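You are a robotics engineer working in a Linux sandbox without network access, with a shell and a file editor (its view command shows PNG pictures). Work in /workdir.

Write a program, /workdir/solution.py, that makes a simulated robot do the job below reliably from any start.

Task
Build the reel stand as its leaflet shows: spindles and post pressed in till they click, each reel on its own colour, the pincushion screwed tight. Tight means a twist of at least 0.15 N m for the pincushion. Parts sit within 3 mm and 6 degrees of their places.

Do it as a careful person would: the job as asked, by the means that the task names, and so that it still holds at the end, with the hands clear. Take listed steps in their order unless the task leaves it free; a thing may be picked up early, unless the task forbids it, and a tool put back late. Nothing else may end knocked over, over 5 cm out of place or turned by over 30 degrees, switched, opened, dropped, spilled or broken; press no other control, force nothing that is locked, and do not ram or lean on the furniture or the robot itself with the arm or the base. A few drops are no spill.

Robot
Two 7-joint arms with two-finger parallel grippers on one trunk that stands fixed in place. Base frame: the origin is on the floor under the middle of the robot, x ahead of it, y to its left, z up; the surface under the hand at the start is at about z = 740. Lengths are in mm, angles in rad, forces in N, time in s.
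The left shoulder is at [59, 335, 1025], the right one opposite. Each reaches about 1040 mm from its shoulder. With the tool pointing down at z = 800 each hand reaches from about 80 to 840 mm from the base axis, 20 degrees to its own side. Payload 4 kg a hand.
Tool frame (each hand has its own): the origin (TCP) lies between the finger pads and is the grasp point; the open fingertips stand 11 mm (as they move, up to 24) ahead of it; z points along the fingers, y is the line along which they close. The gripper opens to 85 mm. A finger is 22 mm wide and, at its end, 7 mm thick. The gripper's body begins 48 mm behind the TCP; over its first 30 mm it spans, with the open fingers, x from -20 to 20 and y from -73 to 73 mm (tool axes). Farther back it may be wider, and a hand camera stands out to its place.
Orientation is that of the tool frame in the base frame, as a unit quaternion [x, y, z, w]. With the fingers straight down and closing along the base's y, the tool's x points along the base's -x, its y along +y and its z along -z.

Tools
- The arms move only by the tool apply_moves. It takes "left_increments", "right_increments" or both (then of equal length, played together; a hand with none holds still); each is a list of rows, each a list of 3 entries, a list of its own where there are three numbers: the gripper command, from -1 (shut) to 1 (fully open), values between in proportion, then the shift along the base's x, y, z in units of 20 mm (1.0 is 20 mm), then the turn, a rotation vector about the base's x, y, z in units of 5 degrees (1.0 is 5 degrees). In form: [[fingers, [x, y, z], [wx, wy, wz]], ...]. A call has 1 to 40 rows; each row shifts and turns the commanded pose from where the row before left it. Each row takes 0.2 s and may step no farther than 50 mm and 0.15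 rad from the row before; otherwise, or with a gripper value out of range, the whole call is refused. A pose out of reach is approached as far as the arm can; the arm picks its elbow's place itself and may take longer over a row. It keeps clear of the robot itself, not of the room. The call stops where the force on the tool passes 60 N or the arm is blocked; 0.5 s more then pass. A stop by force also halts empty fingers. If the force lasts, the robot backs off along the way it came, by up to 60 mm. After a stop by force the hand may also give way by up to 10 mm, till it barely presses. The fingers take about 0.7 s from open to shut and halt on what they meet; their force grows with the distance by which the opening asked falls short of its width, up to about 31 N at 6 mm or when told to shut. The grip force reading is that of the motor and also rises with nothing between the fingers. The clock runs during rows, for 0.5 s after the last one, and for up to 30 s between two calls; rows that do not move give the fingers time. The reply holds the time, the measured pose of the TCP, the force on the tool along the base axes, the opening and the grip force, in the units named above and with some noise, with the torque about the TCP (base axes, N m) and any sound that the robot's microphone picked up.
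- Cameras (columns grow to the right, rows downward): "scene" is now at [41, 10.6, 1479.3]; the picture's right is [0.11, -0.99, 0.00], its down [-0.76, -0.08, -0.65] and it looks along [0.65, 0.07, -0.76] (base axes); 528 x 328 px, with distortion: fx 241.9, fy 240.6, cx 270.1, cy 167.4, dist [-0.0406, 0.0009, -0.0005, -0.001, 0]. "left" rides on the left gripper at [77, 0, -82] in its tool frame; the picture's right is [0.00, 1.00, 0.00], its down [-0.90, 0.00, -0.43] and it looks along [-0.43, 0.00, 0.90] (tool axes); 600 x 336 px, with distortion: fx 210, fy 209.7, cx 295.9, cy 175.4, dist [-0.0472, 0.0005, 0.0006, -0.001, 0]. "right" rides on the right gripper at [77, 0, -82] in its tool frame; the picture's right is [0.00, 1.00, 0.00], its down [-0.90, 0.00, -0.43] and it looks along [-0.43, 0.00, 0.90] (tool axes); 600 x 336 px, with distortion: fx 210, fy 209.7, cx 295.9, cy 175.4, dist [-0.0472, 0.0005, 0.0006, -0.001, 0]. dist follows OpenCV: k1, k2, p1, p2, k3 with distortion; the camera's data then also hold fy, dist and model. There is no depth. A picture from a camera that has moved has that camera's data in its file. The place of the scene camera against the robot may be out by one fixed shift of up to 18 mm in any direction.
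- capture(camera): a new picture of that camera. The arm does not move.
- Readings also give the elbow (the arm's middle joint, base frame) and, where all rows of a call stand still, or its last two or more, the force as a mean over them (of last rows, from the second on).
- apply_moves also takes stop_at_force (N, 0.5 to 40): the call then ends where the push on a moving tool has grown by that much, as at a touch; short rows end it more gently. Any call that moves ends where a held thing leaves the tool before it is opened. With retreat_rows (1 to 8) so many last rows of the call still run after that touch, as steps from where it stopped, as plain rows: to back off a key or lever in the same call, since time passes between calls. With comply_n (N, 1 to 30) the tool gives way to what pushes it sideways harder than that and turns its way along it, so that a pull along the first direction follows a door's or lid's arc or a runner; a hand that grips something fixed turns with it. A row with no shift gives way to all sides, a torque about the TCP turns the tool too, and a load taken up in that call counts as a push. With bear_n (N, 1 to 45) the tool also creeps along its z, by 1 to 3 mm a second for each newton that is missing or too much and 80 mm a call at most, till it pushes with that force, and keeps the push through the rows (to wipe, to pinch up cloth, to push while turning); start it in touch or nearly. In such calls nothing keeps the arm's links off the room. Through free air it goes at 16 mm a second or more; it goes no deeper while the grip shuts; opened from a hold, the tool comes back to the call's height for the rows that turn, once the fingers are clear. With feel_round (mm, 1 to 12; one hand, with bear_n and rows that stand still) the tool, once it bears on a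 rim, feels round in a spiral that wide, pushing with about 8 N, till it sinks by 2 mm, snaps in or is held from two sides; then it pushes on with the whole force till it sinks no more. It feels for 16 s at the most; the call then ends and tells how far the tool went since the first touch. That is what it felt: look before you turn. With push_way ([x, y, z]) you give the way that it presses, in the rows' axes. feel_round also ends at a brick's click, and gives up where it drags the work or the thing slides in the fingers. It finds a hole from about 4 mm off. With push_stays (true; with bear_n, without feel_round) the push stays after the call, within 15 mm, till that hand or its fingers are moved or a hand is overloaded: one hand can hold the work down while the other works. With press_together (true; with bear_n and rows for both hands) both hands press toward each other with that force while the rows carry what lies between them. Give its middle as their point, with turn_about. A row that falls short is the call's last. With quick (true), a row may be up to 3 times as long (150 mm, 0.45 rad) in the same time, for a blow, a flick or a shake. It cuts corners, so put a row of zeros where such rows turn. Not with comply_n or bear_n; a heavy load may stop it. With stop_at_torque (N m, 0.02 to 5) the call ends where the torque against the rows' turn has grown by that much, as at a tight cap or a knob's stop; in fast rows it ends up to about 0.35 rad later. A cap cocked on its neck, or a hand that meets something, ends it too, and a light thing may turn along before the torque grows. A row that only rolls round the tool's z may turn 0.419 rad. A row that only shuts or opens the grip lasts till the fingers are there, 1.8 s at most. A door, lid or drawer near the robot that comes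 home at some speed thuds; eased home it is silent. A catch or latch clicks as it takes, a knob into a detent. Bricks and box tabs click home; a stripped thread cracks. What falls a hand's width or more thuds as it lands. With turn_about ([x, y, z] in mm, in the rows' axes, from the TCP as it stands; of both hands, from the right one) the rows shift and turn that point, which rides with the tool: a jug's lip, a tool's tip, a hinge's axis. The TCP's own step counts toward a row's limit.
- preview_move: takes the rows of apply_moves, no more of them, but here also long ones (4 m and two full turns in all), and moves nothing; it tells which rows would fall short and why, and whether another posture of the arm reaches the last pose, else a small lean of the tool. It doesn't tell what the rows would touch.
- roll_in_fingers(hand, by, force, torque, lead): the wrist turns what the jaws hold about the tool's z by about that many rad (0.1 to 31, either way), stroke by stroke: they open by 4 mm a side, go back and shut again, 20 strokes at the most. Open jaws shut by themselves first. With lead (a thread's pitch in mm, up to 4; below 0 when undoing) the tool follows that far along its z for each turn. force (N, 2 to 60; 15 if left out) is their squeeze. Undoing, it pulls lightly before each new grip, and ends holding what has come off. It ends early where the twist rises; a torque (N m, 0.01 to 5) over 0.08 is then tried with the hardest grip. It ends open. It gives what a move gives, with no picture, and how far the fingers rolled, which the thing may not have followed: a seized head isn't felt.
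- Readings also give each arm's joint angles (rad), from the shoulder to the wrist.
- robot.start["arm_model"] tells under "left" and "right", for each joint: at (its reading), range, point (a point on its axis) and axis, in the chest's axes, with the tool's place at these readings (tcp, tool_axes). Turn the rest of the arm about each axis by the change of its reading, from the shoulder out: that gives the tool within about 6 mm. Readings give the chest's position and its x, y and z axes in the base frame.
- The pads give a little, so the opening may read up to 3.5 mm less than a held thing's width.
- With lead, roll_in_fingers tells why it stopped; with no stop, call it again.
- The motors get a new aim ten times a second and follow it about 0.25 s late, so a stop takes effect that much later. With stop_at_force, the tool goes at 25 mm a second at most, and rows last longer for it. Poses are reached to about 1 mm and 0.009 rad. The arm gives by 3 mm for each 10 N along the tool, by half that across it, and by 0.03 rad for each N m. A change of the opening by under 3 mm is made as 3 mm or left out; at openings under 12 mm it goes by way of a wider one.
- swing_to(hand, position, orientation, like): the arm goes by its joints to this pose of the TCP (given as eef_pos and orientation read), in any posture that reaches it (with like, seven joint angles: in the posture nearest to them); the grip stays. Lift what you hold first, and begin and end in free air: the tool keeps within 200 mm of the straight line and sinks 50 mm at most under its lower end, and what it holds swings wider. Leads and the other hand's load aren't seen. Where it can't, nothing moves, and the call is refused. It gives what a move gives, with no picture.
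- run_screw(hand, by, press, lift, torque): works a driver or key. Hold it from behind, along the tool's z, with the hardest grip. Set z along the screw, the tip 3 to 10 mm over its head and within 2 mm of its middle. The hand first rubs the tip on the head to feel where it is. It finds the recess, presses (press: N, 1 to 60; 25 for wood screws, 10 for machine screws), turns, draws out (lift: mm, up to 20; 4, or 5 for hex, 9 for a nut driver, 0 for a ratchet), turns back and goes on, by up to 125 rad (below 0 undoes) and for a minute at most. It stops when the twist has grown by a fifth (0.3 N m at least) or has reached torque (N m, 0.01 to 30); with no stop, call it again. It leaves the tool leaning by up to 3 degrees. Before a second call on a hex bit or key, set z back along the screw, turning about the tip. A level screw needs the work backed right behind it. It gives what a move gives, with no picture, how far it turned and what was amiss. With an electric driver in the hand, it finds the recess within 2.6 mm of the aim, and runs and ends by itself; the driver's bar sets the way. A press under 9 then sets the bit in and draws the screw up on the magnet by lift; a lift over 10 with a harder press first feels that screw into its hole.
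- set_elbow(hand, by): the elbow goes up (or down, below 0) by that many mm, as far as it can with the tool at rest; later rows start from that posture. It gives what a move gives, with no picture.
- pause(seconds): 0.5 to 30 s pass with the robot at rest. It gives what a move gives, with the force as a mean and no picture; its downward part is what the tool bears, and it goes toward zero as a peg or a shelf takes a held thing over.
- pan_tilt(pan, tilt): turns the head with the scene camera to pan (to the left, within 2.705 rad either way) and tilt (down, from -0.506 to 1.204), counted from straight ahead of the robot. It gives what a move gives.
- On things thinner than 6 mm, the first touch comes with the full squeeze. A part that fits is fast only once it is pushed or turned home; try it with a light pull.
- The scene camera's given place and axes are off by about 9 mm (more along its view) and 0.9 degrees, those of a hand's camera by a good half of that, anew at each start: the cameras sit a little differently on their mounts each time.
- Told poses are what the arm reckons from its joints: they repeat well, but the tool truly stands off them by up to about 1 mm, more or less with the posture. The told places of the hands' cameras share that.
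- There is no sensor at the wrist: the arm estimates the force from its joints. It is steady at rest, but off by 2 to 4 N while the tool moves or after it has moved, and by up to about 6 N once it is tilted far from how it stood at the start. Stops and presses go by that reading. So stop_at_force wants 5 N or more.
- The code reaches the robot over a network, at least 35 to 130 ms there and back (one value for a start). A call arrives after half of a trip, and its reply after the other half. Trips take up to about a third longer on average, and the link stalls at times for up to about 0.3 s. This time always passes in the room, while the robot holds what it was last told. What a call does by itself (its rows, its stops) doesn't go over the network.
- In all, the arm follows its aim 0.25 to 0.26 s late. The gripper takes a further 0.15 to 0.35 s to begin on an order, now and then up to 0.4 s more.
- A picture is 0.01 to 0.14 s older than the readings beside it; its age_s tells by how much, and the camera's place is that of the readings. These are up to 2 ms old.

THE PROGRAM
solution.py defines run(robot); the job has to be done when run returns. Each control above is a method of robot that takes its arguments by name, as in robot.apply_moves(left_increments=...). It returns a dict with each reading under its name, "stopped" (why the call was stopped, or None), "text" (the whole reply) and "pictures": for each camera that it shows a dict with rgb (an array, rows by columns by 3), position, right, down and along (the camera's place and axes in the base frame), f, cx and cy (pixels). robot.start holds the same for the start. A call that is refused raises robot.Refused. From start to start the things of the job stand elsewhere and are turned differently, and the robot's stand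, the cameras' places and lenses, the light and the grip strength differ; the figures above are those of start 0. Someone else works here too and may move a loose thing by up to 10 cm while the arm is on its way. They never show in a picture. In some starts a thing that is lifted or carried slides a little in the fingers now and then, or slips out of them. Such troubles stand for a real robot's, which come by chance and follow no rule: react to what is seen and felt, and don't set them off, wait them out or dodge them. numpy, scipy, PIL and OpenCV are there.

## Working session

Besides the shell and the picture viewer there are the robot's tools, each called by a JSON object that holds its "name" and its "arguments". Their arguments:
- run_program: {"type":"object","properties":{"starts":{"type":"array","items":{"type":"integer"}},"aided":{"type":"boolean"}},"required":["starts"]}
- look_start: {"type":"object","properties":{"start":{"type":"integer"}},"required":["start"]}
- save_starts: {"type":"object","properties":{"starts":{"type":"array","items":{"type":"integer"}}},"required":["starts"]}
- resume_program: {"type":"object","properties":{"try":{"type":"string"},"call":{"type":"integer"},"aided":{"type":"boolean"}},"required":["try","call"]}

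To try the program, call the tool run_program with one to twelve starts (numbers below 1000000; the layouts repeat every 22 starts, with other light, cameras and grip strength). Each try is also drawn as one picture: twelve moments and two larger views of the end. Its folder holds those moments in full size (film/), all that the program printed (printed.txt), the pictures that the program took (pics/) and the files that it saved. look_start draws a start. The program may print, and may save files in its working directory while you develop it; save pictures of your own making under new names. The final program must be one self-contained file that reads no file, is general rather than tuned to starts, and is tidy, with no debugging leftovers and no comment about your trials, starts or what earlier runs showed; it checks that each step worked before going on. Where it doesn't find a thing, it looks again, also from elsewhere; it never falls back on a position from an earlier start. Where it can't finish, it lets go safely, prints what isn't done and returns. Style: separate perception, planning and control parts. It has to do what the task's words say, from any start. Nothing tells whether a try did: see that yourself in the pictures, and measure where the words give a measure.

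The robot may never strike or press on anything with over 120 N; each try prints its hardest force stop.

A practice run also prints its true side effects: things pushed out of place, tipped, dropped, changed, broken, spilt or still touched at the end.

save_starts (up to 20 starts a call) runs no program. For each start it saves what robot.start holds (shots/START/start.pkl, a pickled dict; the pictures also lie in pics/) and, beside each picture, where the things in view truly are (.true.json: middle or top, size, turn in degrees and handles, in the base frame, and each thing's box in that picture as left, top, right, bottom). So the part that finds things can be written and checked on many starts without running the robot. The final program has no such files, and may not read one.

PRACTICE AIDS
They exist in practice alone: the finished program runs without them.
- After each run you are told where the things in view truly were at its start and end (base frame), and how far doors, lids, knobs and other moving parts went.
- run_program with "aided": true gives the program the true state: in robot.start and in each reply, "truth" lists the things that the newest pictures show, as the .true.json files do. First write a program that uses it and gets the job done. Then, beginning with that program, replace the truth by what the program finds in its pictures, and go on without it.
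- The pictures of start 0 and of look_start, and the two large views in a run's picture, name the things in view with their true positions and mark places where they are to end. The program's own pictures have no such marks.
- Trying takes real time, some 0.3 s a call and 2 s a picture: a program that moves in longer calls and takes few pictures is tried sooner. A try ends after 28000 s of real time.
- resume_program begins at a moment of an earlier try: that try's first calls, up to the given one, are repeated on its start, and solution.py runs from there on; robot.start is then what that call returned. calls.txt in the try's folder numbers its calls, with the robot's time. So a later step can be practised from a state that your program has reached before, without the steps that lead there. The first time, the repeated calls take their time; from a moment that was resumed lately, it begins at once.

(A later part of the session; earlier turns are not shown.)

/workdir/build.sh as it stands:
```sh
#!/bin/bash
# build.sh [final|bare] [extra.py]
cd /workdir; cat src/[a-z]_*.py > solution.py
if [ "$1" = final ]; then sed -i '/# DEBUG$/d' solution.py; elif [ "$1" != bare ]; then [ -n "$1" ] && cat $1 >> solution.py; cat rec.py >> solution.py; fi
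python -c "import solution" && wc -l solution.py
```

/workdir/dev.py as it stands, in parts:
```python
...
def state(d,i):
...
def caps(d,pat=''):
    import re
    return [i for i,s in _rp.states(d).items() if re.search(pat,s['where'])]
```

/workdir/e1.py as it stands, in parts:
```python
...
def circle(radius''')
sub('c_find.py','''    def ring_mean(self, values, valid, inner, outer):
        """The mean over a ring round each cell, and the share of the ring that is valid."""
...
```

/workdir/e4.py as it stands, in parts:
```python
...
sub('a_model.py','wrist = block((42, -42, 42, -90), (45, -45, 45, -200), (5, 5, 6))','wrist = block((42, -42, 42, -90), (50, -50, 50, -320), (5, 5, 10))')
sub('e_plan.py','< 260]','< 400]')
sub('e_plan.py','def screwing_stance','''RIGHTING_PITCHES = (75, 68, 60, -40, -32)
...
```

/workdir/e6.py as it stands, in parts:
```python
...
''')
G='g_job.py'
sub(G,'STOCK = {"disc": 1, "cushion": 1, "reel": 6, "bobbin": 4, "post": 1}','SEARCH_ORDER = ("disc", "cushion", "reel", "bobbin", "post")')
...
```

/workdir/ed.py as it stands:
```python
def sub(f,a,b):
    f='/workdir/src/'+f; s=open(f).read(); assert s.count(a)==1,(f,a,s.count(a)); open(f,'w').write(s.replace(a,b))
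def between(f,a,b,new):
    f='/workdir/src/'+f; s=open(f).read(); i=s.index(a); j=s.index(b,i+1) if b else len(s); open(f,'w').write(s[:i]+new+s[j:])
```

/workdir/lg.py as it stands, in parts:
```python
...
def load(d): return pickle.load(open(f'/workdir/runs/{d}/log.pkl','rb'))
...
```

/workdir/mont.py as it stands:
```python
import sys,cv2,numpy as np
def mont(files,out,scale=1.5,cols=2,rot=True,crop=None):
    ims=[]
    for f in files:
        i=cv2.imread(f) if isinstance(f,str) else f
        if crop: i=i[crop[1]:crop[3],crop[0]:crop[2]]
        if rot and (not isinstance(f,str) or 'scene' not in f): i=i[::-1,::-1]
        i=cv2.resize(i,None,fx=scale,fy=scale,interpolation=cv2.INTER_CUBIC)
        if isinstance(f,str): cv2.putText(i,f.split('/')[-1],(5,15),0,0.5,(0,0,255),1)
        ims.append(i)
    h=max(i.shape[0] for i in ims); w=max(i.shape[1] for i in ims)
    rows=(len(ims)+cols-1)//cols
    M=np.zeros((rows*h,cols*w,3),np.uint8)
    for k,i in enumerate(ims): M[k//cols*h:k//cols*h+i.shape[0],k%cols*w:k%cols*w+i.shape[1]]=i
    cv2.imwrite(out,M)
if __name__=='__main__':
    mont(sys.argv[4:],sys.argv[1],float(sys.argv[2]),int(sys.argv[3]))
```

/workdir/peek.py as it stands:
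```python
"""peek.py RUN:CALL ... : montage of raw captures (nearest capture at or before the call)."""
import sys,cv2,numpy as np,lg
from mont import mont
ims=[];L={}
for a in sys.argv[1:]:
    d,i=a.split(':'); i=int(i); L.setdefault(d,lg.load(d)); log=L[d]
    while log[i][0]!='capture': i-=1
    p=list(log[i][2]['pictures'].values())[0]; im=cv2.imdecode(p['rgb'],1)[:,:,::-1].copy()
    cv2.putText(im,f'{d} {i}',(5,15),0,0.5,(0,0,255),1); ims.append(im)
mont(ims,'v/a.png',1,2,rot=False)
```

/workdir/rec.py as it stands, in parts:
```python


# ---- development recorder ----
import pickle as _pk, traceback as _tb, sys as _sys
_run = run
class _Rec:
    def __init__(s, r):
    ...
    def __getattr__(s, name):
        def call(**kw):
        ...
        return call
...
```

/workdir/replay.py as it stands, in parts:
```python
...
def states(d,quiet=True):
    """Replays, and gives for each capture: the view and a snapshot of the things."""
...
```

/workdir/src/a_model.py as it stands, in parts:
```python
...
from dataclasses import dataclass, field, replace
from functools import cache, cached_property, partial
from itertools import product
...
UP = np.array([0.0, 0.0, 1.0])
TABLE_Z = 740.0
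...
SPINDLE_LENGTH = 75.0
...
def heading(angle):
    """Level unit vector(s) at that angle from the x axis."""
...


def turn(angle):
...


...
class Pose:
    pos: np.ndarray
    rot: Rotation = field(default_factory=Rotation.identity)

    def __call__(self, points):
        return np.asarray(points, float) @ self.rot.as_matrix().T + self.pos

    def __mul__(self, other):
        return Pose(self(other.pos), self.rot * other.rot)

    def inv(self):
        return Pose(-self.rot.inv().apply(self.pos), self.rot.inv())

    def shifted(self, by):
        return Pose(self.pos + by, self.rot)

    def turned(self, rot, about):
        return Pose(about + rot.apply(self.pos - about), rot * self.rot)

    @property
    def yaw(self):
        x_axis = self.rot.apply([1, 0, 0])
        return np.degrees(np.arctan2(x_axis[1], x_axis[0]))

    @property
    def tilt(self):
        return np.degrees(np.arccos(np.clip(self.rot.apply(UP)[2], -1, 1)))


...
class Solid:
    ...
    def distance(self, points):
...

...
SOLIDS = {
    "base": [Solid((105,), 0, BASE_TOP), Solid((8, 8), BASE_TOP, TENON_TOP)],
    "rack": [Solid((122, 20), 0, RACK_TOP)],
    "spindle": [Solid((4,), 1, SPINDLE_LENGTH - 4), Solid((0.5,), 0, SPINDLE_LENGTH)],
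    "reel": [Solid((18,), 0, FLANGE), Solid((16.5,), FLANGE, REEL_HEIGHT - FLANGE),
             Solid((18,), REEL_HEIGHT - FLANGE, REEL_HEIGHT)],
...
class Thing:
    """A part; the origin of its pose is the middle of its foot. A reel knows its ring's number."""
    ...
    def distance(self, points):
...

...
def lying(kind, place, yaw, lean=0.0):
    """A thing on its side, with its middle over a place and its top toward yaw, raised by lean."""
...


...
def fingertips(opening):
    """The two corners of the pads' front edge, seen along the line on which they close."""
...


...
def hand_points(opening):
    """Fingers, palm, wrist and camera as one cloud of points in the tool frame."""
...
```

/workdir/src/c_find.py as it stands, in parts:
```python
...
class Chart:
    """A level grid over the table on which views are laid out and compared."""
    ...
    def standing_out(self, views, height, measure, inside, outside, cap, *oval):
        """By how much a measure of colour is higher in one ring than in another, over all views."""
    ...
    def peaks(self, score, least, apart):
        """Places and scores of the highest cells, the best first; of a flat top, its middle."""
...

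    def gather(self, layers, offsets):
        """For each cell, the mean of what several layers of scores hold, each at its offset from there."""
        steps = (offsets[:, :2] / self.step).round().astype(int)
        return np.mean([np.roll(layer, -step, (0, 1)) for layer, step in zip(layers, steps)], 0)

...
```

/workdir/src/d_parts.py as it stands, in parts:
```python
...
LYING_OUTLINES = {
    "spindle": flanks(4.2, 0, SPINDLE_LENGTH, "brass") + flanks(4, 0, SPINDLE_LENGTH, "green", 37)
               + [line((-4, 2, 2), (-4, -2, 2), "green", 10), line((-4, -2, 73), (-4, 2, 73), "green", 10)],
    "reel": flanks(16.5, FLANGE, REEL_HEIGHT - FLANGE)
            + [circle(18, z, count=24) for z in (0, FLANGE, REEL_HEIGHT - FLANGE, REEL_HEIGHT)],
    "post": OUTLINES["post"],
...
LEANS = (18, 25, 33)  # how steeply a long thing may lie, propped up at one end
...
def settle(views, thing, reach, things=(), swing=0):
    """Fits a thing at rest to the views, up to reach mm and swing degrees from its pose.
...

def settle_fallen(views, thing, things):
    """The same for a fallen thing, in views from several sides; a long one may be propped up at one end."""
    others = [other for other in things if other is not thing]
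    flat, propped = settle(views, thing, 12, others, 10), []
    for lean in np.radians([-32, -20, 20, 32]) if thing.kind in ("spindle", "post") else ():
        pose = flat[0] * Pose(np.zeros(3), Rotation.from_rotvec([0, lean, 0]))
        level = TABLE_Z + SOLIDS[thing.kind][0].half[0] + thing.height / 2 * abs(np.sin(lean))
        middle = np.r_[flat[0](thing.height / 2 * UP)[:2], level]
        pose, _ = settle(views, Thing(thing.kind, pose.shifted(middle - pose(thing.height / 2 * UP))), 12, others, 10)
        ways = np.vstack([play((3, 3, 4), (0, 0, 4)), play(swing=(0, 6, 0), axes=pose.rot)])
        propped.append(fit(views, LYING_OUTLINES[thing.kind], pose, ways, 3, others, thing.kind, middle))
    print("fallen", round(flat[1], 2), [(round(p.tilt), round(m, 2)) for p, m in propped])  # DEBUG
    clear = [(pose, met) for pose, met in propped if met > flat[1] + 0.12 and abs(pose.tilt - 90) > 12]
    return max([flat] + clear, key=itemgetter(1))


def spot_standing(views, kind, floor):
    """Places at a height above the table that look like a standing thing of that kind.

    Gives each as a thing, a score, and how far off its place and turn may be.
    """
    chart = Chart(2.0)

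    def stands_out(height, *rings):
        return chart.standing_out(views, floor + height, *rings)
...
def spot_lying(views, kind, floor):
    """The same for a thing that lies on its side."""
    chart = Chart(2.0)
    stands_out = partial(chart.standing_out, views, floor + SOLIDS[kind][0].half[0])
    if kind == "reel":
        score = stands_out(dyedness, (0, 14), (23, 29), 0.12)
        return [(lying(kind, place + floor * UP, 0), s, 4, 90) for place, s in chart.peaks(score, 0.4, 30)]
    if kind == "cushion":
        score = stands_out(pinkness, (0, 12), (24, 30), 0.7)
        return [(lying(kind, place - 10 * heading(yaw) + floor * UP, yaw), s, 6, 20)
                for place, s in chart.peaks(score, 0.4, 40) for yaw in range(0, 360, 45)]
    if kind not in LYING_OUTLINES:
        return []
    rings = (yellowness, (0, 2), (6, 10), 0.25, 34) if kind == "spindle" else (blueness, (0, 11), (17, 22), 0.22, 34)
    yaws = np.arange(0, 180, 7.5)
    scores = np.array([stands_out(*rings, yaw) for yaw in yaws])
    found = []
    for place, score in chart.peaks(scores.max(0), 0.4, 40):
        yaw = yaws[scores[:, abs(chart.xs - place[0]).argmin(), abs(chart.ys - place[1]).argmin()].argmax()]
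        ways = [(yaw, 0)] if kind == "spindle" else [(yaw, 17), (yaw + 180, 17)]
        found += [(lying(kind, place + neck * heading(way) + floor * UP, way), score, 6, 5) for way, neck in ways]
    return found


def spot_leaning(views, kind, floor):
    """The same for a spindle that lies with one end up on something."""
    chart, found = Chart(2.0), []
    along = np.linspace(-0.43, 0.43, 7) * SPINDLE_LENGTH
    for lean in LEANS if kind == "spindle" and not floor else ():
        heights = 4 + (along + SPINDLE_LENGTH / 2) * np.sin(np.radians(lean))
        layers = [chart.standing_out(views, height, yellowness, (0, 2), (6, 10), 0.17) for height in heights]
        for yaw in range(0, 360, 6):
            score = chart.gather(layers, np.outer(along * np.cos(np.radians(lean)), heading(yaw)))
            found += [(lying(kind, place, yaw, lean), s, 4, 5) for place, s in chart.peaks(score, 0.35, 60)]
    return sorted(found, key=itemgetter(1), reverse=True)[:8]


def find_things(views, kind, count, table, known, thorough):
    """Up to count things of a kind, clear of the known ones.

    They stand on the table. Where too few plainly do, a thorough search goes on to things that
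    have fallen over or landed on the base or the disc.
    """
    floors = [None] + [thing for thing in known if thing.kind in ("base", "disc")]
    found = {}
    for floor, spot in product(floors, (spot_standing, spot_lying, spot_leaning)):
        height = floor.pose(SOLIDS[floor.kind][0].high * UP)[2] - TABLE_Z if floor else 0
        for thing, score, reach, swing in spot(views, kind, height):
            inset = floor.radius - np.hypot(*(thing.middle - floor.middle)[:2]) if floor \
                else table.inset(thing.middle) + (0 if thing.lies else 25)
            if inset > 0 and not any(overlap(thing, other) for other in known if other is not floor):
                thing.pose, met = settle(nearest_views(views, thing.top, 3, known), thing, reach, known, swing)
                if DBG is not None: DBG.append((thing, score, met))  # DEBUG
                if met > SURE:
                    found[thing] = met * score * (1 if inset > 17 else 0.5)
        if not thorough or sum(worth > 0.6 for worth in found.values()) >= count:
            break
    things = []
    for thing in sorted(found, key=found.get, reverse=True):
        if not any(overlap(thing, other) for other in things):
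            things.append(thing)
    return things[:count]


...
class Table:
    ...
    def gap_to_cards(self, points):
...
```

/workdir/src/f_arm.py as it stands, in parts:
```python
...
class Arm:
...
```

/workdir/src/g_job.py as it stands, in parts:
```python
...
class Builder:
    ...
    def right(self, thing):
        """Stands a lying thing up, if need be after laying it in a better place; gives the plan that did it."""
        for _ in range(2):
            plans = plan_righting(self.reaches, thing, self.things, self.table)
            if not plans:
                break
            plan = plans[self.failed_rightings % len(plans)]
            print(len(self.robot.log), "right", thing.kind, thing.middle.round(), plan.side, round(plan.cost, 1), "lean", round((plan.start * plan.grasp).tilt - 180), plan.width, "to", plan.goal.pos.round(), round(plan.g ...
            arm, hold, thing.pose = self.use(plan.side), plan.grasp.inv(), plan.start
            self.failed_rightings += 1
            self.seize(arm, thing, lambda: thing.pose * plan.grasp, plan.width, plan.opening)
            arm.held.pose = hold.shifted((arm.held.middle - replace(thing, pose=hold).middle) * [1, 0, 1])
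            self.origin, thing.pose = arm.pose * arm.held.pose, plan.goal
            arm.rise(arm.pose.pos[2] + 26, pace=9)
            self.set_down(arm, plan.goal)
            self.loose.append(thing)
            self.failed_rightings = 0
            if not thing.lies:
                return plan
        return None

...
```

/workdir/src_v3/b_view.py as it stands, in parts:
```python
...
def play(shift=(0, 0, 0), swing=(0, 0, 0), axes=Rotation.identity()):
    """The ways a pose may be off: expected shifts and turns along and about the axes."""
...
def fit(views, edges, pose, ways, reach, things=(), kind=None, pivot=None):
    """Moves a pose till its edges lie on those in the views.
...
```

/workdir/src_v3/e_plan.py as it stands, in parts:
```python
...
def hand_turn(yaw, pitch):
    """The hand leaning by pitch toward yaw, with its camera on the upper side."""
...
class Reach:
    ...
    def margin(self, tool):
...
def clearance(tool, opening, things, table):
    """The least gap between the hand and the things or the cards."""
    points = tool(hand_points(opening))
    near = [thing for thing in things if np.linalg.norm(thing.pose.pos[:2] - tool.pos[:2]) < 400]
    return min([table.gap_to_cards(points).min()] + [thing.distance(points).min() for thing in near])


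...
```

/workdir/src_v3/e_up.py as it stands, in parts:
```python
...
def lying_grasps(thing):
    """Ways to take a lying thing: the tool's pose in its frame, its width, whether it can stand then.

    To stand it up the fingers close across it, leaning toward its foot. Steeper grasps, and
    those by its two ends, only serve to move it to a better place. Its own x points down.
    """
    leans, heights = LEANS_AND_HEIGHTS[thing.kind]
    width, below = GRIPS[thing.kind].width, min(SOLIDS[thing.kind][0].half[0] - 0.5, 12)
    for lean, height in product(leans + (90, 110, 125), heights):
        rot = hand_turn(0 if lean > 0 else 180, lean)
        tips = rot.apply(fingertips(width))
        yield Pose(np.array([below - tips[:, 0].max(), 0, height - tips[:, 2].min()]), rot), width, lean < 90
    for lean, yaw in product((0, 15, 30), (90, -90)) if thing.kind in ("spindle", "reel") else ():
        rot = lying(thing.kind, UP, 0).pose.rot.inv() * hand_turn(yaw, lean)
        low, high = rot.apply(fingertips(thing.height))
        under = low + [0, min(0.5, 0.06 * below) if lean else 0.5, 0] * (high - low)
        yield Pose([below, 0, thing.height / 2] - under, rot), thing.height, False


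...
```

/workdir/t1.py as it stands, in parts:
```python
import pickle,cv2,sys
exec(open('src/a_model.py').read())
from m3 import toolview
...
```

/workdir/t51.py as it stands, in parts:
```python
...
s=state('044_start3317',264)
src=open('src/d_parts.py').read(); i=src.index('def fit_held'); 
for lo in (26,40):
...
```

```bash
cd /workdir && python - <<'E'
from ed import *
sub('c_find.py','''    def gather(self, layers, offsets):''','''    def best_of(self, scores, least, apart):
        """The same over several layers of scores, each peak with the key of the layer that gives it."""
        for place, top in self.peaks(reduce(np.maximum, scores.values()), least, apart):
            cell = abs(self.xs - place[0]).argmin(), abs(self.ys - place[1]).argmin()
            yield place, top, max(scores, key=lambda key: scores[key][cell])

    def gather(self, layers, offsets):''')
sub('a_model.py','cached_property, partial','cached_property, partial, reduce')
between('d_parts.py','''    yaws = np.arange(0, 180, 7.5)
''','''def find_things(''','''    found = []
    for place, score, yaw in chart.best_of({yaw: stands_out(*rings, yaw) for yaw in np.arange(0, 180, 7.5)}, 0.4, 40):
        ways = [(yaw, 0)] if kind == "spindle" else [(yaw, 17), (yaw + 180, 17)]
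        found += [(lying(kind, place + neck * heading(way) + floor * UP, way), score, 6, 5) for way, neck in ways]
    return found


def spot_leaning(views, kind, floor):
    """The same for a spindle that lies with one end on the table and the other up on something."""
    if kind != "spindle" or floor:
        return []
    chart, scores = Chart(2.0), {}
    axis = np.outer(np.linspace(5, SPINDLE_LENGTH - 5, 7), UP)
    for lean in LEANS:
        points = lying(kind, np.zeros(3), 0, lean).pose(axis)
        layers = [chart.standing_out(views, height, yellowness, (0, 2), (6, 10), 0.17) for height in points[:, 2]]
        scores |= {(yaw, lean): chart.gather(layers, turn(yaw).apply(points)) for yaw in np.arange(0, 360, 7.5)}
    return [(lying(kind, place, *way), score, 5, 5) for place, score, way in chart.best_of(scores, 0.4, 15)]


''')
between('d_parts.py','''def settle_fallen(''','''def spot_standing(''','''def settle_fallen(views, thing, things):
    """The same for a fallen thing, in views from several sides; a long one may be propped up at one end."""
    others, axis = [other for other in things if other is not thing], thing.pose.rot.apply(UP)
    floor = thing.middle - (SOLIDS[thing.kind][0].half[0] + abs(axis[2]) * thing.height / 2) * UP
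    laid = partial(lying, thing.kind, floor, np.degrees(np.arctan2(axis[1], axis[0])))
    flat, propped = settle(views, laid(), 12, others, 10), []
    for lean in np.outer(LEANS, (1, -1)).ravel() if thing.kind in ("spindle", "post") else ():
        pose, _ = settle(views, laid(lean), 12, others, 10)
        ways = np.vstack([play((3, 3, 4), (0, 0, 4)), play(swing=(0, 6, 0), axes=pose.rot)])
        propped.append(fit(views, LYING_OUTLINES[thing.kind], pose, ways, 3, others, thing.kind, laid(lean).middle))
    print("fallen", round(flat[1], 2), [(round(p.tilt), round(m, 2)) for p, m in propped])  # DEBUG
    clear = [(pose, met) for pose, met in propped if met > flat[1] + 0.12 and abs(pose.tilt - 90) > 12]
    return max([flat] + clear, key=itemgetter(1))


''')
sub('e_plan.py','''    """The least gap between the hand and the things or the cards."""''','''    """The least gap between the hand and the things or the cards; the table it may all but touch."""''')
sub('e_plan.py','''    return min([table.gap_to_cards(points).min()] + [thing.distance(points).min() for thing in near])''','''    return min(table.gap_to_cards(points).min(), points[:, 2].min() - TABLE_Z + 8,
               *(thing.distance(points).min() for thing in near))''')
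E
python t53.py 045_start4401 3
cat > t55.py <<'E'
from dev import *
import lg,replay
d='045_start4400'
replay.states(d)
ns=[state(d,i) for i in caps(d,'inspect')[:3]]; n=ns[-1]
sp=[t for t in n.loose if t.lies][0]
sp.pose,met=settle_fallen([m.v for m in ns],sp,n.things)
print(sp.middle,sp.pose.rot.apply(UP),met,n.table,n.base.pose.pos)
class R: pass
r=R(); r.start=lg.load(d)[0][2]
reaches={s:Arm(r,s).reach for s in('left','right')}
print(reaches)
others=[t for t in n.things if t is not sp]
for yaw in (0,180):
  for lean in (10,15,20,25,30,35,45):
    for side,reach in reaches.items():
        rot=hand_turn(yaw,lean if yaw==0 else -lean)
        tips=rot.apply(fingertips(75)); low,high=tips[np.argsort(tips[:,2])]
        for f in (0.2,0.5,0.7):
            tool=Pose(sp.middle-3.5*UP-(low+f*(high-low))*[1,1,0]-low*UP,rot)
            pts=tool(hand_points(85))
            print(yaw,lean,side[0],f,'m',round(reach.margin(tool)),round(reach.margin(tool.shifted(80*UP))),'card',round(n.table.gap_to_cards(pts).min(),1),'things',round(min(t.distance(pts).min() for t in others),1),end=' | ') if side=='right' else 0
    print()
E
python t55.py
```

```text
lean 2.0 [([576.0, -47.0, 756.0], 72, 0.6), ([782.0, 43.0, 764.0], 57, 0.51), ([757.0, 33.0, 764.0], 57, 0.49), ([757.0, 46.0, 764.0], 57, 0.48), ([588.0, -40.0, 760.0], 65, 0.48), ([784.0, 32.0, 764.0], 57, 0.46)]
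[117, 119, 122, 125, 127, 130] 20.7 [(array([577.6, -46.7, 755.6]), 72)]
[([578.0, -47.0, 756.0], 0.6, 0.62), ([787.0, 34.0, 764.0], 0.51, 0.22), ([755.0, 36.0, 764.0], 0.49, 0.23), ([754.0, 41.0, 764.0], 0.48, 0.19), ([585.0, -41.0, 760.0], 0.48, 0.57), ([783.0, 32.0, 764.0], 0.46, 0.22), ([758.0, 30.0, 765.0], 0.55, 0.13)]
lean 2.0 [([575.0, -48.0, 756.0], 72, 0.61), ([782.0, 43.0, 764.0], 57, 0.5), ([757.0, 45.0, 764.0], 57, 0.49), ([757.0, 29.0, 764.0], 57, 0.48), ([784.0, 32.0, 764.0], 57, 0.45), ([589.0, -38.0, 760.0], 65, 0.4)]
[160, 162, 164, 168, 170, 173] 21.8 [(array([576.9, -46.6, 755.6]), 72)]
[([577.0, -47.0, 756.0], 0.61, 0.72), ([787.0, 36.0, 764.0], 0.5, 0.25), ([755.0, 41.0, 764.0], 0.49, 0.19), ([756.0, 33.0, 764.0], 0.48, 0.23), ([782.0, 37.0, 764.0], 0.45, 0.13), ([586.0, -40.0, 760.0], 0.4, 0.65), ([759.0, 31.0, 765.0], 0.56, 0.13)]
lean 2.2 [([576.0, -47.0, 756.0], 72, 0.72), ([773.0, 53.0, 764.0], 57, 0.52), ([757.0, 32.0, 764.0], 57, 0.51), ([589.0, -36.0, 764.0], 57, 0.47), ([787.0, 41.0, 756.0], 72, 0.45), ([755.0, 47.0, 764.0], 57, 0.44), ([768.0, 19.0, 760.0], 65, 0.42)]
[185, 187, 189, 193, 195, 197] 21.6 [(array([576.8, -46.1, 755.6]), 72)]
[([577.0, -46.0, 756.0], 0.72, 0.73), ([777.0, 56.0, 764.0], 0.52, 0.26), ([753.0, 32.0, 764.0], 0.51, 0.24), ([583.0, -39.0, 764.0], 0.47, 0.51), ([757.0, 48.0, 764.0], 0.44, 0.14), ([756.0, 31.0, 765.0], 0.55, 0.08)]
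replayed only 379 382
fallen 1.0 [(86, 0.97), (97, 0.82), (74, 0.63), (113, 0.53), (58, 0.54), (120, 0.51)]
[842.3 -68.4 744. ] [0. 1. 0.] 1.0 Table(low=array([ 518., -433.]), high=array([899., 440.]), back=np.float64(851.0)) [714.1   2.  738. ]
{'left': Reach(shoulder=array([  57.5,  334.6, 1024.8]), span=np.float64(735.325128919108), hand=np.float64(309.5005492725336)), 'right': Reach(shoulder=array([  63. , -334.6, 1024.8]), span=np.float64(735.272877538821), hand=np.float64(309.5002100160838))}
0 10 r 0.2 m -57 -65 card -58.2 things 16.9 | 0 10 r 0.5 m -51 -59 card -51.7 things 10.7 | 0 10 r 0.7 m -47 -55 card -47.4 things 6.7 | 
0 15 r 0.2 m -31 -39 card -47.3 things 15.0 | 0 15 r 0.5 m -25 -33 card -40.9 things 8.9 | 0 15 r 0.7 m -21 -29 card -36.7 things 5.0 | 
0 20 r 0.2 m -5 -12 card -36.0 things 13.2 | 0 20 r 0.5 m 0 -7 card -29.8 things 7.2 | 0 20 r 0.7 m 4 -3 card -25.6 things 3.5 | 
0 25 r 0.2 m 19 13 card -24.3 things 11.2 | 0 25 r 0.5 m 25 19 card -18.3 things 5.6 | 0 25 r 0.7 m 29 22 card -14.3 things 2.0 | 
0 30 r 0.2 m 43 38 card -12.4 things 8.8 | 0 30 r 0.5 m 48 43 card -6.7 things 4.2 | 0 30 r 0.7 m 52 47 card -2.8 things 0.5 | 
0 35 r 0.2 m 65 62 card -0.3 things 6.5 | 0 35 r 0.5 m 70 67 card 5.1 things 3.0 | 0 35 r 0.7 m 73 70 card 8.7 things -0.5 | 
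0 45 r 0.2 m 103 104 card 2.8 things 1.8 | 0 45 r 0.5 m 108 108 card 7.5 things 1.1 | 0 45 r 0.7 m 110 111 card 10.6 things -1.8 | 
180 10 r 0.2 m -57 -65 card -6.3 things 16.9 | 180 10 r 0.5 m -51 -59 card 0.2 things 10.7 | 180 10 r 0.7 m -47 -55 card 4.5 things 6.7 | 
180 15 r 0.2 m -31 -39 card -5.3 things 15.0 | 180 15 r 0.5 m -25 -33 card 1.1 things 8.9 | 180 15 r 0.7 m -21 -29 card 5.3 things 5.0 | 
180 20 r 0.2 m -5 -12 card -4.1 things 13.2 | 180 20 r 0.5 m 0 -7 card 2.1 things 7.2 | 180 20 r 0.7 m 4 -3 card 6.2 things 3.5 | 
180 25 r 0.2 m 19 13 card -2.9 things 11.2 | 180 25 r 0.5 m 25 19 card 3.1 things 5.6 | 180 25 r 0.7 m 29 22 card 7.1 things 2.0 | 
180 30 r 0.2 m 43 38 card -1.6 things 8.8 | 180 30 r 0.5 m 48 43 card 4.1 things 4.2 | 180 30 r 0.7 m 52 47 card 7.9 things 0.5 | 
180 35 r 0.2 m 65 62 card -0.2 things 1.7 | 180 35 r 0.5 m 70 67 card 5.2 things 1.7 | 180 35 r 0.7 m 73 70 card 8.8 things -0.5 | 
180 45 r 0.2 m 103 104 card 2.8 things -6.9 | 180 45 r 0.5 m 108 108 card 7.5 things -6.9 | 180 45 r 0.7 m 110 111 card 10.6 things -6.9 | EXC the spindle couldn't be fitted
```

```bash
cd /workdir && grep -l "drop" x*.py; cat x6.py | head -50; echo '_N=2' > xn.py; python resume.py 045_start4401 112 xn.py; sed -n 110,114p runs/045_start4401/calls.txt | cut -c1-100
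```

```text
x3.py
x6.py
x8.py

# ---- practice: staged drops ----
_follow=Arm.follow; _state={'n':Counter(),'plan':None}
def _dropping(arm,*poses,pace=40.0,bearing=False,**options):
    st=_state
    if st['plan'] is None:
        st['rng']=np.random.default_rng(int(abs(arm.robot.start['left_eef_pos'][0])*10)); st['plan']=DROPS(st['rng'])
    d=poses[-1].pos-arm.aim.pos
    if arm.held and not bearing and np.hypot(*d[:2])>90 and not is_askew(arm.pose) and 'aim' in [f.name for f in __import__('traceback').extract_stack()]:
        k=arm.held.kind; st['n'][k]+=1
        if (k,st['n'][k]) in st['plan']:
            N=int(np.ceil(np.linalg.norm(d)/40)); j=int(st['rng'].integers(0,max(N-2,1))); op=(arm.width+6)/42.5-1
            arm.robot.apply_moves(**{arm.side+'_increments':[[-1 if i<j else op,(d/N/20).tolist(),[0,0,0]] for i in range(min(N,j+4))]})
            arm.read(arm.robot.apply_moves(**{arm.side+'_increments':[[-1,[0,0,0],[0,0,0]]]})); arm.aim=arm.pose
            raise Trouble('STAGED DROP '+k)
    return _follow(arm,*poses,pace=pace,bearing=bearing,**options)
Arm.follow=_dropping
def DROPS(rng): return [('bobbin',2),('cushion',1)]
2116 solution.py
110 186.2 s apply_moves
111 187.4 s apply_moves
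112 190.3 s apply_moves
113 191.7 s apply_moves
114 192.7 s apply_moves
```

{"name": "resume_program", "arguments": {"try": "045_start4401", "call": 112}}

```text
start 4401: the program ran to its end; ended at 602 s after 206 calls; force stops 0; side effects: none; picture: runs/046_start4401/film.png
truly, at the start (base frame, mm): reel stand base middle [700.0, 0.0, 758.0], turned -90.0 degrees; red cotton reel middle [659.0, 289.0, 763.0], turned 42.0 degrees; orange cotton reel middle [757.0, 171.0, 763.0], turned 98.0 degrees; yellow cotton reel middle [572.0, 290.0, 763.0], turned -67.0 degrees; green cotton reel middle [556.0, 76.0, 763.0], turned -171.0 degrees; blue cotton reel middle [727.0, 267.0, 763.0], turned -147.0 degrees; purple cotton reel middle [589.0, 212.0, 763.0], turned -155.0 degrees; bobbin disc middle [618.0, -287.0, 752.0], turned 83.0 degrees; bobbin middle [692.0, -382.0, 746.0], turned 41.0 degrees; bobbin middle [659.0, -168.0, 746.0], turned 75.0 degrees; bobbin middle [763.0, -205.0, 746.0], turned -56.0 degrees; bobbin middle [552.0, -134.0, 746.0], turned 122.0 degrees; spindle middle [595.0, 391.0, 783.0], turned -88.0 degrees; spindle middle [635.0, 392.0, 783.0], turned -88.0 degrees; spindle middle [675.0, 393.0, 783.0], turned -88.0 degrees; spindle middle [715.0, 394.0, 783.0], turned -88.0 degrees
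truly, at the end (base frame, mm): reel stand base middle [701.0, 0.0, 758.0], turned -90.0 degrees; red cotton reel middle [659.0, 289.0, 763.0], turned 42.0 degrees; orange cotton reel middle [757.0, 171.0, 763.0], turned 98.0 degrees; yellow cotton reel middle [572.0, 290.0, 763.0], turned -67.0 degrees; green cotton reel middle [556.0, 76.0, 763.0], turned -171.0 degrees; blue cotton reel middle [727.0, 267.0, 763.0], turned -147.0 degrees; purple cotton reel middle [589.0, 212.0, 763.0], turned -155.0 degrees; bobbin disc middle [618.0, -287.0, 752.0], turned 83.0 degrees; bobbin middle [692.0, -382.0, 746.0], turned 41.0 degrees; bobbin middle [659.0, -168.0, 746.0], turned 75.0 degrees; bobbin middle [763.0, -205.0, 746.0], turned -56.0 degrees; bobbin middle [552.0, -134.0, 746.0], turned 122.0 degrees; spindle middle [768.0, -40.0, 786.0], turned -123.0 degrees; spindle middle [768.0, 38.0, 786.0], turned -118.0 degrees; spindle middle [700.0, -78.0, 786.0], turned -129.0 degrees; spindle middle [701.0, 78.0, 786.0], turned -122.0 degrees
Looking again: no spindle stands in sight
  at 23
fallen 0.48 [(67, 0.83), (84, 0.5), (67, 0.82), (102, 0.53), (67, 0.82), (117, 0.42)]
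48 inspect spindle [576. -47. 759.] 0.83
lead 0.92 -0.52
48 right spindle [576. -47. 759.] left 0.1 lean -8 8 to [635. 392. 746.] 0
Looking again: the fingers missed the spindle
  at 57
fallen 0.5 [(68, 0.84), (85, 0.5), (68, 0.84), (95, 0.56), (66, 0.74), (110, 0.48)]
80 inspect spindle [577. -48. 759.] 0.84
lead 0.04 -0.51
80 right spindle [577. -48. 759.] left 0.1 lean -37 8 to [634. 392. 746.] 0
Looking again: the fingers missed the spindle
  at 91
fallen 0.46 [(67, 0.83), (90, 0.45), (67, 0.84), (101, 0.55), (66, 0.85), (112, 0.43)]
117 inspect spindle [577. -48. 760.] 0.85
lead 1.18 -0.5
117 right spindle [577. -48. 760.] right 0.1 lean -9 8 to [595. 391. 746.] 0
Looking again: the spindle has left the fingers
  at 133
Looking again: the spindle isn't where it was
  at 158
Looking again: the spindle isn't where it was
  at 182
Looking again: the spindle has moved
  at 204
Stopped: the spindle couldn't be fitted. Not done: 1 x spindle, 6 x reel, 1 x post, 1 x disc, 4 x bobbin, 1 x cushion
```

```bash
cd /workdir && python lg.py 046_start4401 1 136 | cut -c1-150 | grep -v 'sweep_views\|park' ; python peek.py 046_start4401:43 046_start4401:45 046_start4401:48 046_start4401:53 046_start4401:87 046_start4401:125
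```

```text
1 t194 l 12  p792.6,396.2,865.7 y5 F0.8,-1.8,1.5 w26.0   take>seize>travel>move
2 t194 l 1  p791.6,397.7,861.6 y5 F0.0,-0.6,0.7 w26.0   take>seize>travel>move
3 capture left take>seize>confirm>look
4 t195 l 1  p792.5,396.6,861.8 y5 F0.1,-0.3,1.8 w26.0   take>seize>move
5 t199 l 13 [6.0] p792.6,396.6,798.5 y5 F0.0,0.3,1.9 w26.0   take>seize>feel_to
6 capture left take>seize>confirm>look
7 t200 l 1  p792.5,396.5,798.0 y5 F0.3,0.6,1.8 w8.0   take>seize>grip>set_opening
8 t201 l 3  p792.0,396.2,823.8 y5 F-0.6,-0.2,1.2 w8.0   take>rise>move
9 t202 l 3  p792.1,396.5,898.8 y5 F0.2,-1.1,1.8 w8.0   put>insert>start_on_seat>aim>travel>rise>move
10 t206 l 12  p617.7,-28.9,899.4 y-33 F-0.1,-1.6,2.6 w8.0   put>insert>start_on_seat>aim>travel>move
11 t208 l 3  p616.3,-29.8,843.1 y-33 F-1.2,-1.1,0.8 w8.0   put>insert>start_on_seat>aim>travel>move
12 capture left put>insert>start_on_seat>aim>look
13 t210 l 6 [6.0] p631.1,-37.6,823.7 y-32 F-0.2,-2.5,1.1 w8.0   put>insert>start_on_seat>approach>feel_to
14 t213 l 15 [6.0] p630.9,-37.7,811.4 y-33 F-1.6,-1.2,2.0 w8.0 STOP  put>insert>start_on_seat>feel_to
15 t217 l 16  p631.0,-37.2,807.2 y-33 F-2.8,-0.6,1.9 w8.0   put>insert>start_on_seat>wiggle
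16 t218 l 4 [6.0] p630.8,-37.7,802.2 y-33 F-1.5,-1.8,1.0 w8.0   put>insert>start_on_seat>feel_to
17 t220 l 9 [18] p632.1,-38.5,800.7 y-33 F-3.3,-0.4,3.8 w8.0 STOP  put>insert>feel_down>feel_to
18 t224 l 14 [30] p632.9,-39.2,789.2 y-33 F-6.8,1.9,23.4 w7.6  snap put>insert>feel_down>feel_to
19 t225 l 1  p632.8,-39.1,789.2 y-33 F0.0,-3.6,4.0 w7.6   put>insert>feel_down>feel_to>ease
20 t226 l 1  p631.4,-37.7,788.1 y-33 F-2.4,-1.1,1.1 w25.6   put>release>set_opening
21 t228 l 7  p632.2,-38.2,885.1 y-33 F-0.2,-1.5,1.4 w25.6   put>rise>move
22 capture left put>sits>look
40 t275 r 5  p556.7,-82.4,865.9 y-1 F0.8,0.1,0.1 w85.2   stand_up>inspect>look_from>travel>move
41 capture right stand_up>inspect>look_from>look
42 t277 r 4  p535.0,-67.9,866.0 y29 F2.9,-0.9,2.9 w85.2   stand_up>inspect>look_from>travel>move
43 t278 r 1  p537.0,-69.8,863.6 y29 F0.8,-0.3,0.9 w85.2   stand_up>inspect>look_from>travel>move
44 capture right stand_up>inspect>look_from>look
45 t279 r 1  p536.9,-69.7,866.0 y29 F1.5,0.1,0.3 w85.2   stand_up>inspect>look_from>travel>rise>move
46 t280 r 4  p527.2,-50.1,865.4 y59 F1.8,-2.6,0.2 w85.2   stand_up>inspect>look_from>travel>move
47 capture right stand_up>inspect>look_from>look
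49 t291 l 13  p576.4,-47.2,864.9 y35 F0.6,-0.2,2.3 w20.4   stand_up>right>seize>travel>move
50 t293 l 3  p578.7,-45.1,814.4 y35 F-1.3,0.1,0.8 w20.4   stand_up>right>seize>travel>move
51 capture left stand_up>right>seize>confirm>look
52 t294 l 1  p580.0,-44.7,814.1 y36 F-0.6,-0.4,0.0 w20.4   stand_up>right>seize>move
53 t295 l 6 [6.0] p579.5,-43.3,784.3 y36 F-0.1,-0.5,1.5 w20.4   stand_up>right>seize>feel_to
54 t296 l 1  p580.8,-44.9,785.1 y36 F0.5,-0.1,0.7 w20.4   stand_up>right>seize>move
55 t297 l 1  p580.6,-45.8,787.9 y36 F-1.4,-1.2,5.8 w0.0   stand_up>right>seize>grip>set_opening
56 t299 l 1  p580.3,-45.6,788.0 y36 F-0.5,-0.7,0.9 w20.0   stand_up>right>seize>grip>release>set_opening
73 t348 r 5  p556.6,-82.0,864.9 y-1 F2.1,0.1,1.0 w85.2   stand_up>inspect>look_from>travel>move
74 capture right stand_up>inspect>look_from>look
75 t349 r 4  p536.2,-69.9,865.4 y30 F1.9,-2.3,0.8 w85.2   stand_up>inspect>look_from>travel>move
76 capture right stand_up>inspect>look_from>look
77 t351 r 4  p527.9,-50.8,865.6 y59 F1.4,-0.4,2.0 w85.2   stand_up>inspect>look_from>travel>move
78 t352 r 1  p526.4,-51.2,864.7 y59 F1.6,-1.4,0.1 w85.2   stand_up>inspect>look_from>travel>move
79 capture right stand_up>inspect>look_from>look
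81 t362 l 3  p556.5,333.1,984.8 y-0 F-1.4,-1.1,3.0 w20.4   stand_up>right>seize>travel>travel>move
82 t363 l 1  p556.7,332.1,985.8 y0 F-2.3,-0.8,1.0 w20.4   stand_up>right>seize>travel>travel>move
83 t369 l swing_to  p629.9,437.9,1036.6 y-146 F1.0,0.1,2.0 w20.4   stand_up>right>seize>travel>swing
84 t372 l 14  p552.9,-63.7,864.9 y-146 F0.4,-0.3,1.2 w20.4   stand_up>right>seize>travel>move
85 t373 l 3  p553.6,-62.9,804.1 y-146 F0.9,-0.1,2.2 w20.4   stand_up>right>seize>travel>move
86 capture left stand_up>right>seize>confirm>look
87 t374 l 1  p549.5,-68.4,802.6 y-144 F0.3,-0.6,1.2 w20.4   stand_up>right>seize>move
88 t376 l 7 [6.0] p548.3,-68.4,773.0 y-144 F1.4,-0.6,1.8 w20.4   stand_up>right>seize>feel_to
89 t378 l 1  p548.4,-68.9,774.1 y-144 F0.8,-0.4,5.1 w0.0   stand_up>right>seize>grip>set_opening
90 t379 l 1  p548.1,-68.2,772.8 y-144 F2.1,0.1,2.5 w20.0   stand_up>right>seize>grip>release>set_opening
110 t439 r 4  p556.5,-83.0,864.3 y-1 F2.4,0.6,2.0 w85.2   stand_up>inspect>look_from>travel>move
111 capture right stand_up>inspect>look_from>look
112 t441 r 4  p536.7,-70.2,865.2 y29 F2.9,0.2,0.1 w85.2   stand_up>inspect>look_from>travel>move
113 capture right stand_up>inspect>look_from>look
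114 t442 r 4  p526.2,-50.4,864.9 y59 F-0.5,-0.8,-1.1 w85.2   stand_up>inspect>look_from>travel>move
115 t443 r 1  p527.6,-51.1,864.0 y59 F2.4,0.5,0.9 w85.2   stand_up>inspect>look_from>travel>move
116 capture right stand_up>inspect>look_from>look
117 t450 r 4  p578.4,-47.8,865.5 y34 F0.0,-0.5,1.5 w20.4   stand_up>right>seize>travel>move
118 t451 r 3  p577.5,-47.4,815.3 y34 F0.6,-0.1,2.6 w20.4   stand_up>right>seize>travel>move
119 capture right stand_up>right>seize>confirm>look
120 t452 r 1  p581.2,-45.4,815.8 y36 F1.6,2.1,1.2 w20.4   stand_up>right>seize>move
121 t454 r 7 [6.0] p580.9,-45.3,784.5 y36 F2.1,0.9,1.5 w20.4   stand_up>right>seize>feel_to
122 t455 r 1  p582.3,-45.3,784.9 y35 F0.4,-0.2,2.0 w20.4   stand_up>right>seize>move
123 t456 r 1  p582.2,-45.4,784.8 y36 F1.5,0.5,2.7 w7.2   stand_up>right>seize>grip>set_opening
124 t457 r 3  p582.5,-45.5,811.8 y35 F1.0,0.5,-0.7 w7.2   stand_up>right>rise>move
125 t458 r 3  p582.5,-45.7,886.4 y35 F1.1,-0.4,-1.0 w7.2   stand_up>right>set_down>travel>travel>rise>move
126 t460 r 8  p519.3,-305.0,978.9 y36 F1.1,0.1,1.1 w7.2   stand_up>right>set_down>travel>travel>move
127 t461 r 1  p520.0,-306.4,979.0 y35 F0.7,-0.4,1.6 w7.2   stand_up>right>set_down>travel>travel>move
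128 t465 r swing_to  p729.9,-169.5,1204.6 y34 F0.9,-1.1,0.2 w7.2   stand_up>right>set_down>travel>swing
129 t470 r 16  p576.8,378.9,943.2 y34 F2.0,-0.5,0.4 w7.2   stand_up>right>set_down>travel>move
130 t472 r 5  p575.8,378.9,831.1 y34 F0.9,0.9,-0.4 w7.2   stand_up>right>set_down>travel>move
131 t472 r 1  p576.3,379.0,824.5 y34 F2.6,-1.2,2.2 w7.2   stand_up>right>set_down>move
132 t476 r 16 [6.0] p577.3,379.0,801.0 y34 F-0.3,-0.3,0.3 w0.0 STOP  stand_up>right>set_down>feel_down>feel_to
133 t479 r 1  p575.9,380.1,801.1 y33 F1.8,-0.5,3.3 w20.0   let_go>release>set_opening
```

View /workdir/v/a.png

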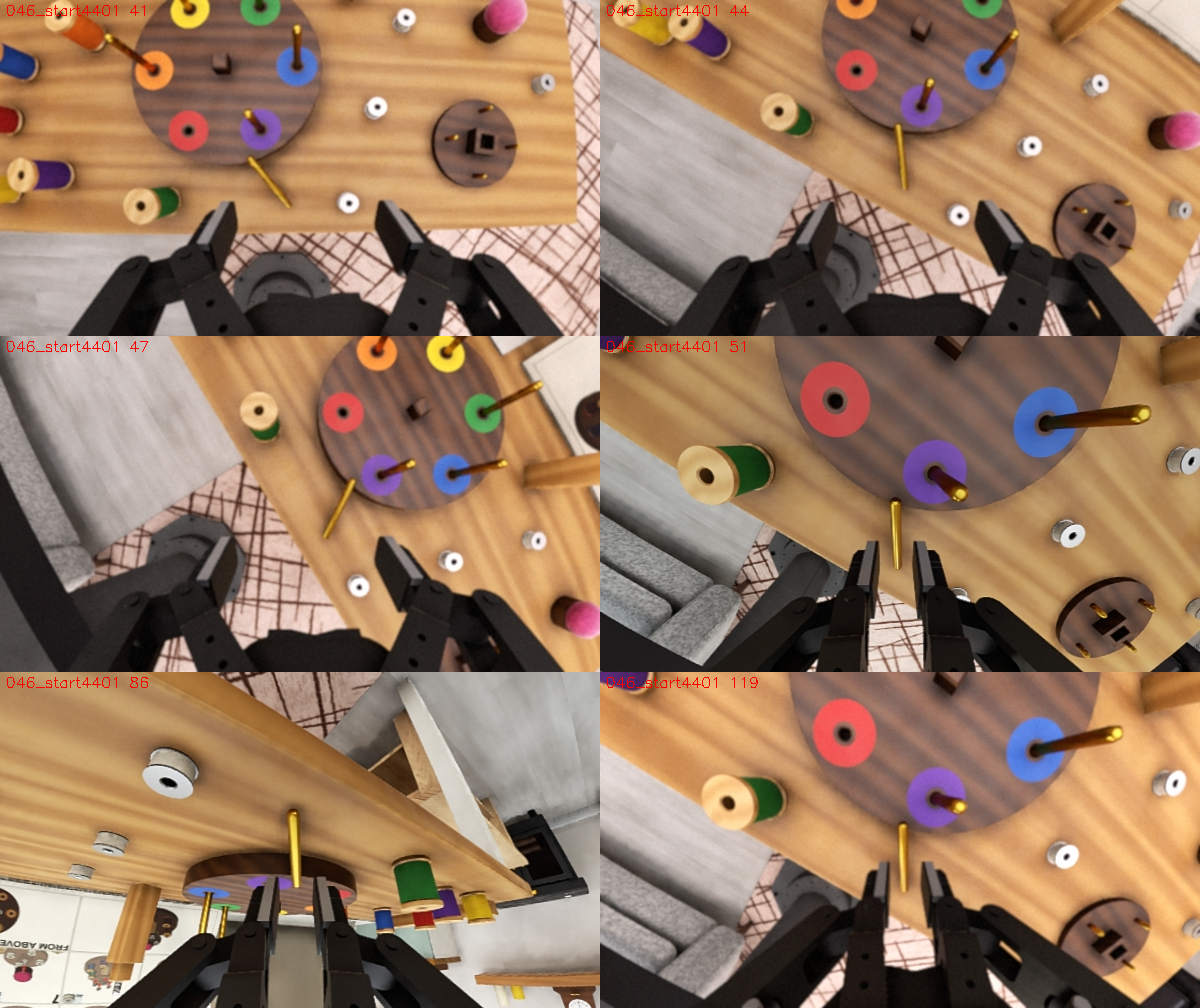

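```bash
cd /workdir && python peek.py 046_start4401:137 046_start4401:139 046_start4401:149 046_start4401:157
```

```text
(no output)
```

View /workdir/v/a.png

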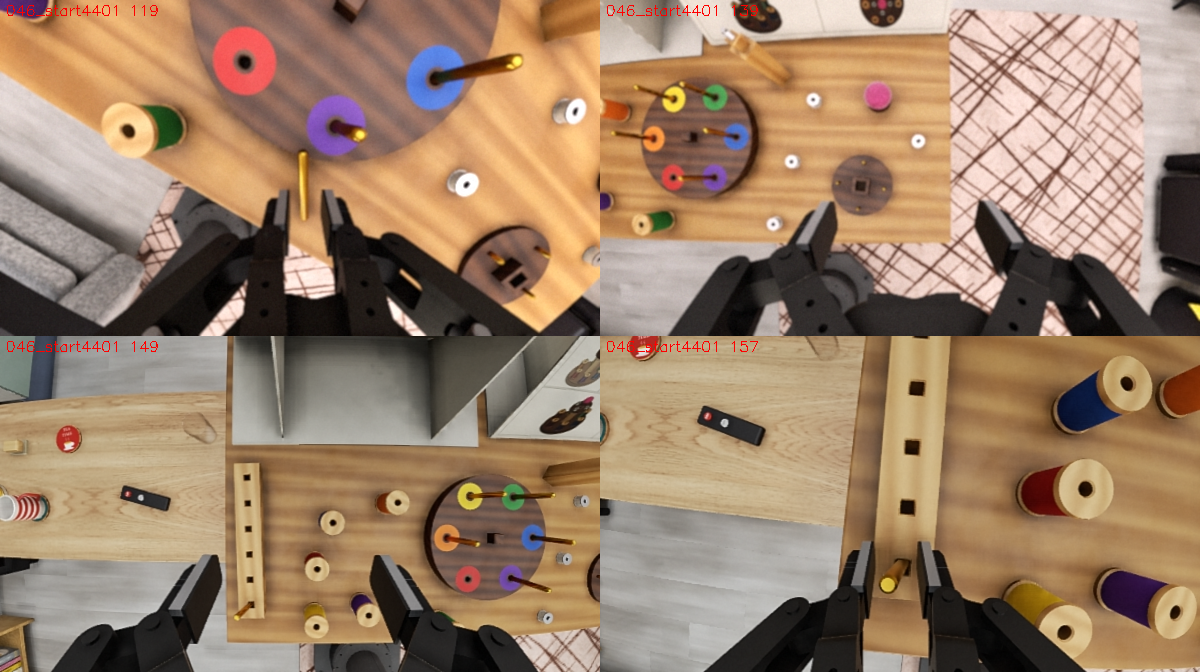

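```bash
cd /workdir && python - <<'E'
from ed import *
sub('a_model.py','''    @property
    def middle(self):''','''    @property
    def propped(self):
        return self.lies and abs(self.pose.tilt - 90) > 10

    @property
    def middle(self):''')
sub('e_up.py','''    those by its two ends, only serve to move it to a better place. Its own x points down.
''','''    those by its two ends, only serve to move it to a better place. So do all grasps of a propped
    thing, which reach farther under it since its height is less sure. Its own x points down.
''')
sub('e_up.py','''min(SOLIDS[thing.kind][0].half[0] - 0.5, 12)
''','''min(SOLIDS[thing.kind][0].half[0] - 0.5 + 6 * thing.propped, 12)
''')
sub('e_up.py','''        yield Pose(np.array([below - tips[:, 0].max(), 0, height - tips[:, 2].min()]), rot), width, lean < 90
''','''        tool = Pose(np.array([below - tips[:, 0].max(), 0, height - tips[:, 2].min()]), rot)
        yield tool, width, lean < 90 and not thing.propped
''')
sub('e_plan.py','''the things or the cards; the table it may all but touch."""''','''the things or the cards; the table it may touch."""''')
sub('e_plan.py','''points[:, 2].min() - TABLE_Z + 8,''','''points[:, 2].min() - TABLE_Z + 12,''')
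sub('g_job.py','''        for _ in range(2):
            plans = plan_righting''','''        for _ in range(1 if thing.propped else 2):
            plans = plan_righting''')
sub('d_parts.py','''    clear = [(pose, met) for pose, met in propped if met > flat[1] + 0.12 and abs(pose.tilt - 90) > 12]''','''    clear = [(pose, met) for pose, met in propped if met > flat[1] + 0.12 and Thing(thing.kind, pose).propped]''')
E
python resume.py 045_start4401 112 xn.py
```

```text
2122 solution.py
```

{"name": "resume_program", "arguments": {"try": "045_start4401", "call": 112}}

```text
start 4401: the program ran to its end; ended at 362 s after 90 calls; force stops 0; side effects: none; picture: runs/047_start4401/film.png
truly, at the start (base frame, mm): reel stand base middle [700.0, 0.0, 758.0], turned -90.0 degrees; red cotton reel middle [659.0, 289.0, 763.0], turned 42.0 degrees; orange cotton reel middle [757.0, 171.0, 763.0], turned 98.0 degrees; yellow cotton reel middle [572.0, 290.0, 763.0], turned -67.0 degrees; green cotton reel middle [556.0, 76.0, 763.0], turned -171.0 degrees; blue cotton reel middle [727.0, 267.0, 763.0], turned -147.0 degrees; purple cotton reel middle [589.0, 212.0, 763.0], turned -155.0 degrees; bobbin disc middle [618.0, -287.0, 752.0], turned 83.0 degrees; bobbin middle [692.0, -382.0, 746.0], turned 41.0 degrees; bobbin middle [659.0, -168.0, 746.0], turned 75.0 degrees; bobbin middle [763.0, -205.0, 746.0], turned -56.0 degrees; bobbin middle [552.0, -134.0, 746.0], turned 122.0 degrees; spindle middle [595.0, 391.0, 783.0], turned -88.0 degrees; spindle middle [635.0, 392.0, 783.0], turned -88.0 degrees; spindle middle [675.0, 393.0, 783.0], turned -88.0 degrees; spindle middle [715.0, 394.0, 783.0], turned -88.0 degrees
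truly, at the end (base frame, mm): reel stand base middle [700.0, 0.0, 758.0], turned -90.0 degrees; red cotton reel middle [659.0, 289.0, 763.0], turned 42.0 degrees; orange cotton reel middle [757.0, 171.0, 763.0], turned 98.0 degrees; yellow cotton reel middle [572.0, 290.0, 763.0], turned -67.0 degrees; green cotton reel middle [555.0, 76.0, 763.0], turned -170.0 degrees; blue cotton reel middle [727.0, 267.0, 763.0], turned -147.0 degrees; purple cotton reel middle [589.0, 212.0, 763.0], turned -155.0 degrees; bobbin disc middle [618.0, -287.0, 752.0], turned 83.0 degrees; bobbin middle [692.0, -382.0, 746.0], turned 41.0 degrees; bobbin middle [659.0, -168.0, 746.0], turned 75.0 degrees; bobbin middle [763.0, -205.0, 746.0], turned -56.0 degrees; bobbin middle [552.0, -134.0, 746.0], turned 122.0 degrees; spindle middle [768.0, -40.0, 786.0], turned -123.0 degrees; spindle middle [768.0, 38.0, 786.0], turned -118.0 degrees; spindle middle [700.0, -78.0, 786.0], turned -129.0 degrees; spindle middle [701.0, 78.0, 786.0], turned -122.0 degrees
Looking again: no spindle stands in sight
  at 22
fallen 0.86 [(74, 0.51), (109, 0.57), (70, 0.49), (115, 0.48), (59, 0.45), (118, 0.45)]
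45 inspect spindle [583. 112. 744.] 0.86
lead 0.7 -0.98
45 right spindle [583. 112. 744.] left 0.1 lean -15 8 to [634. 392. 746.] 0
64 set down spindle (0, 0) -0.2
spot 0.29
```

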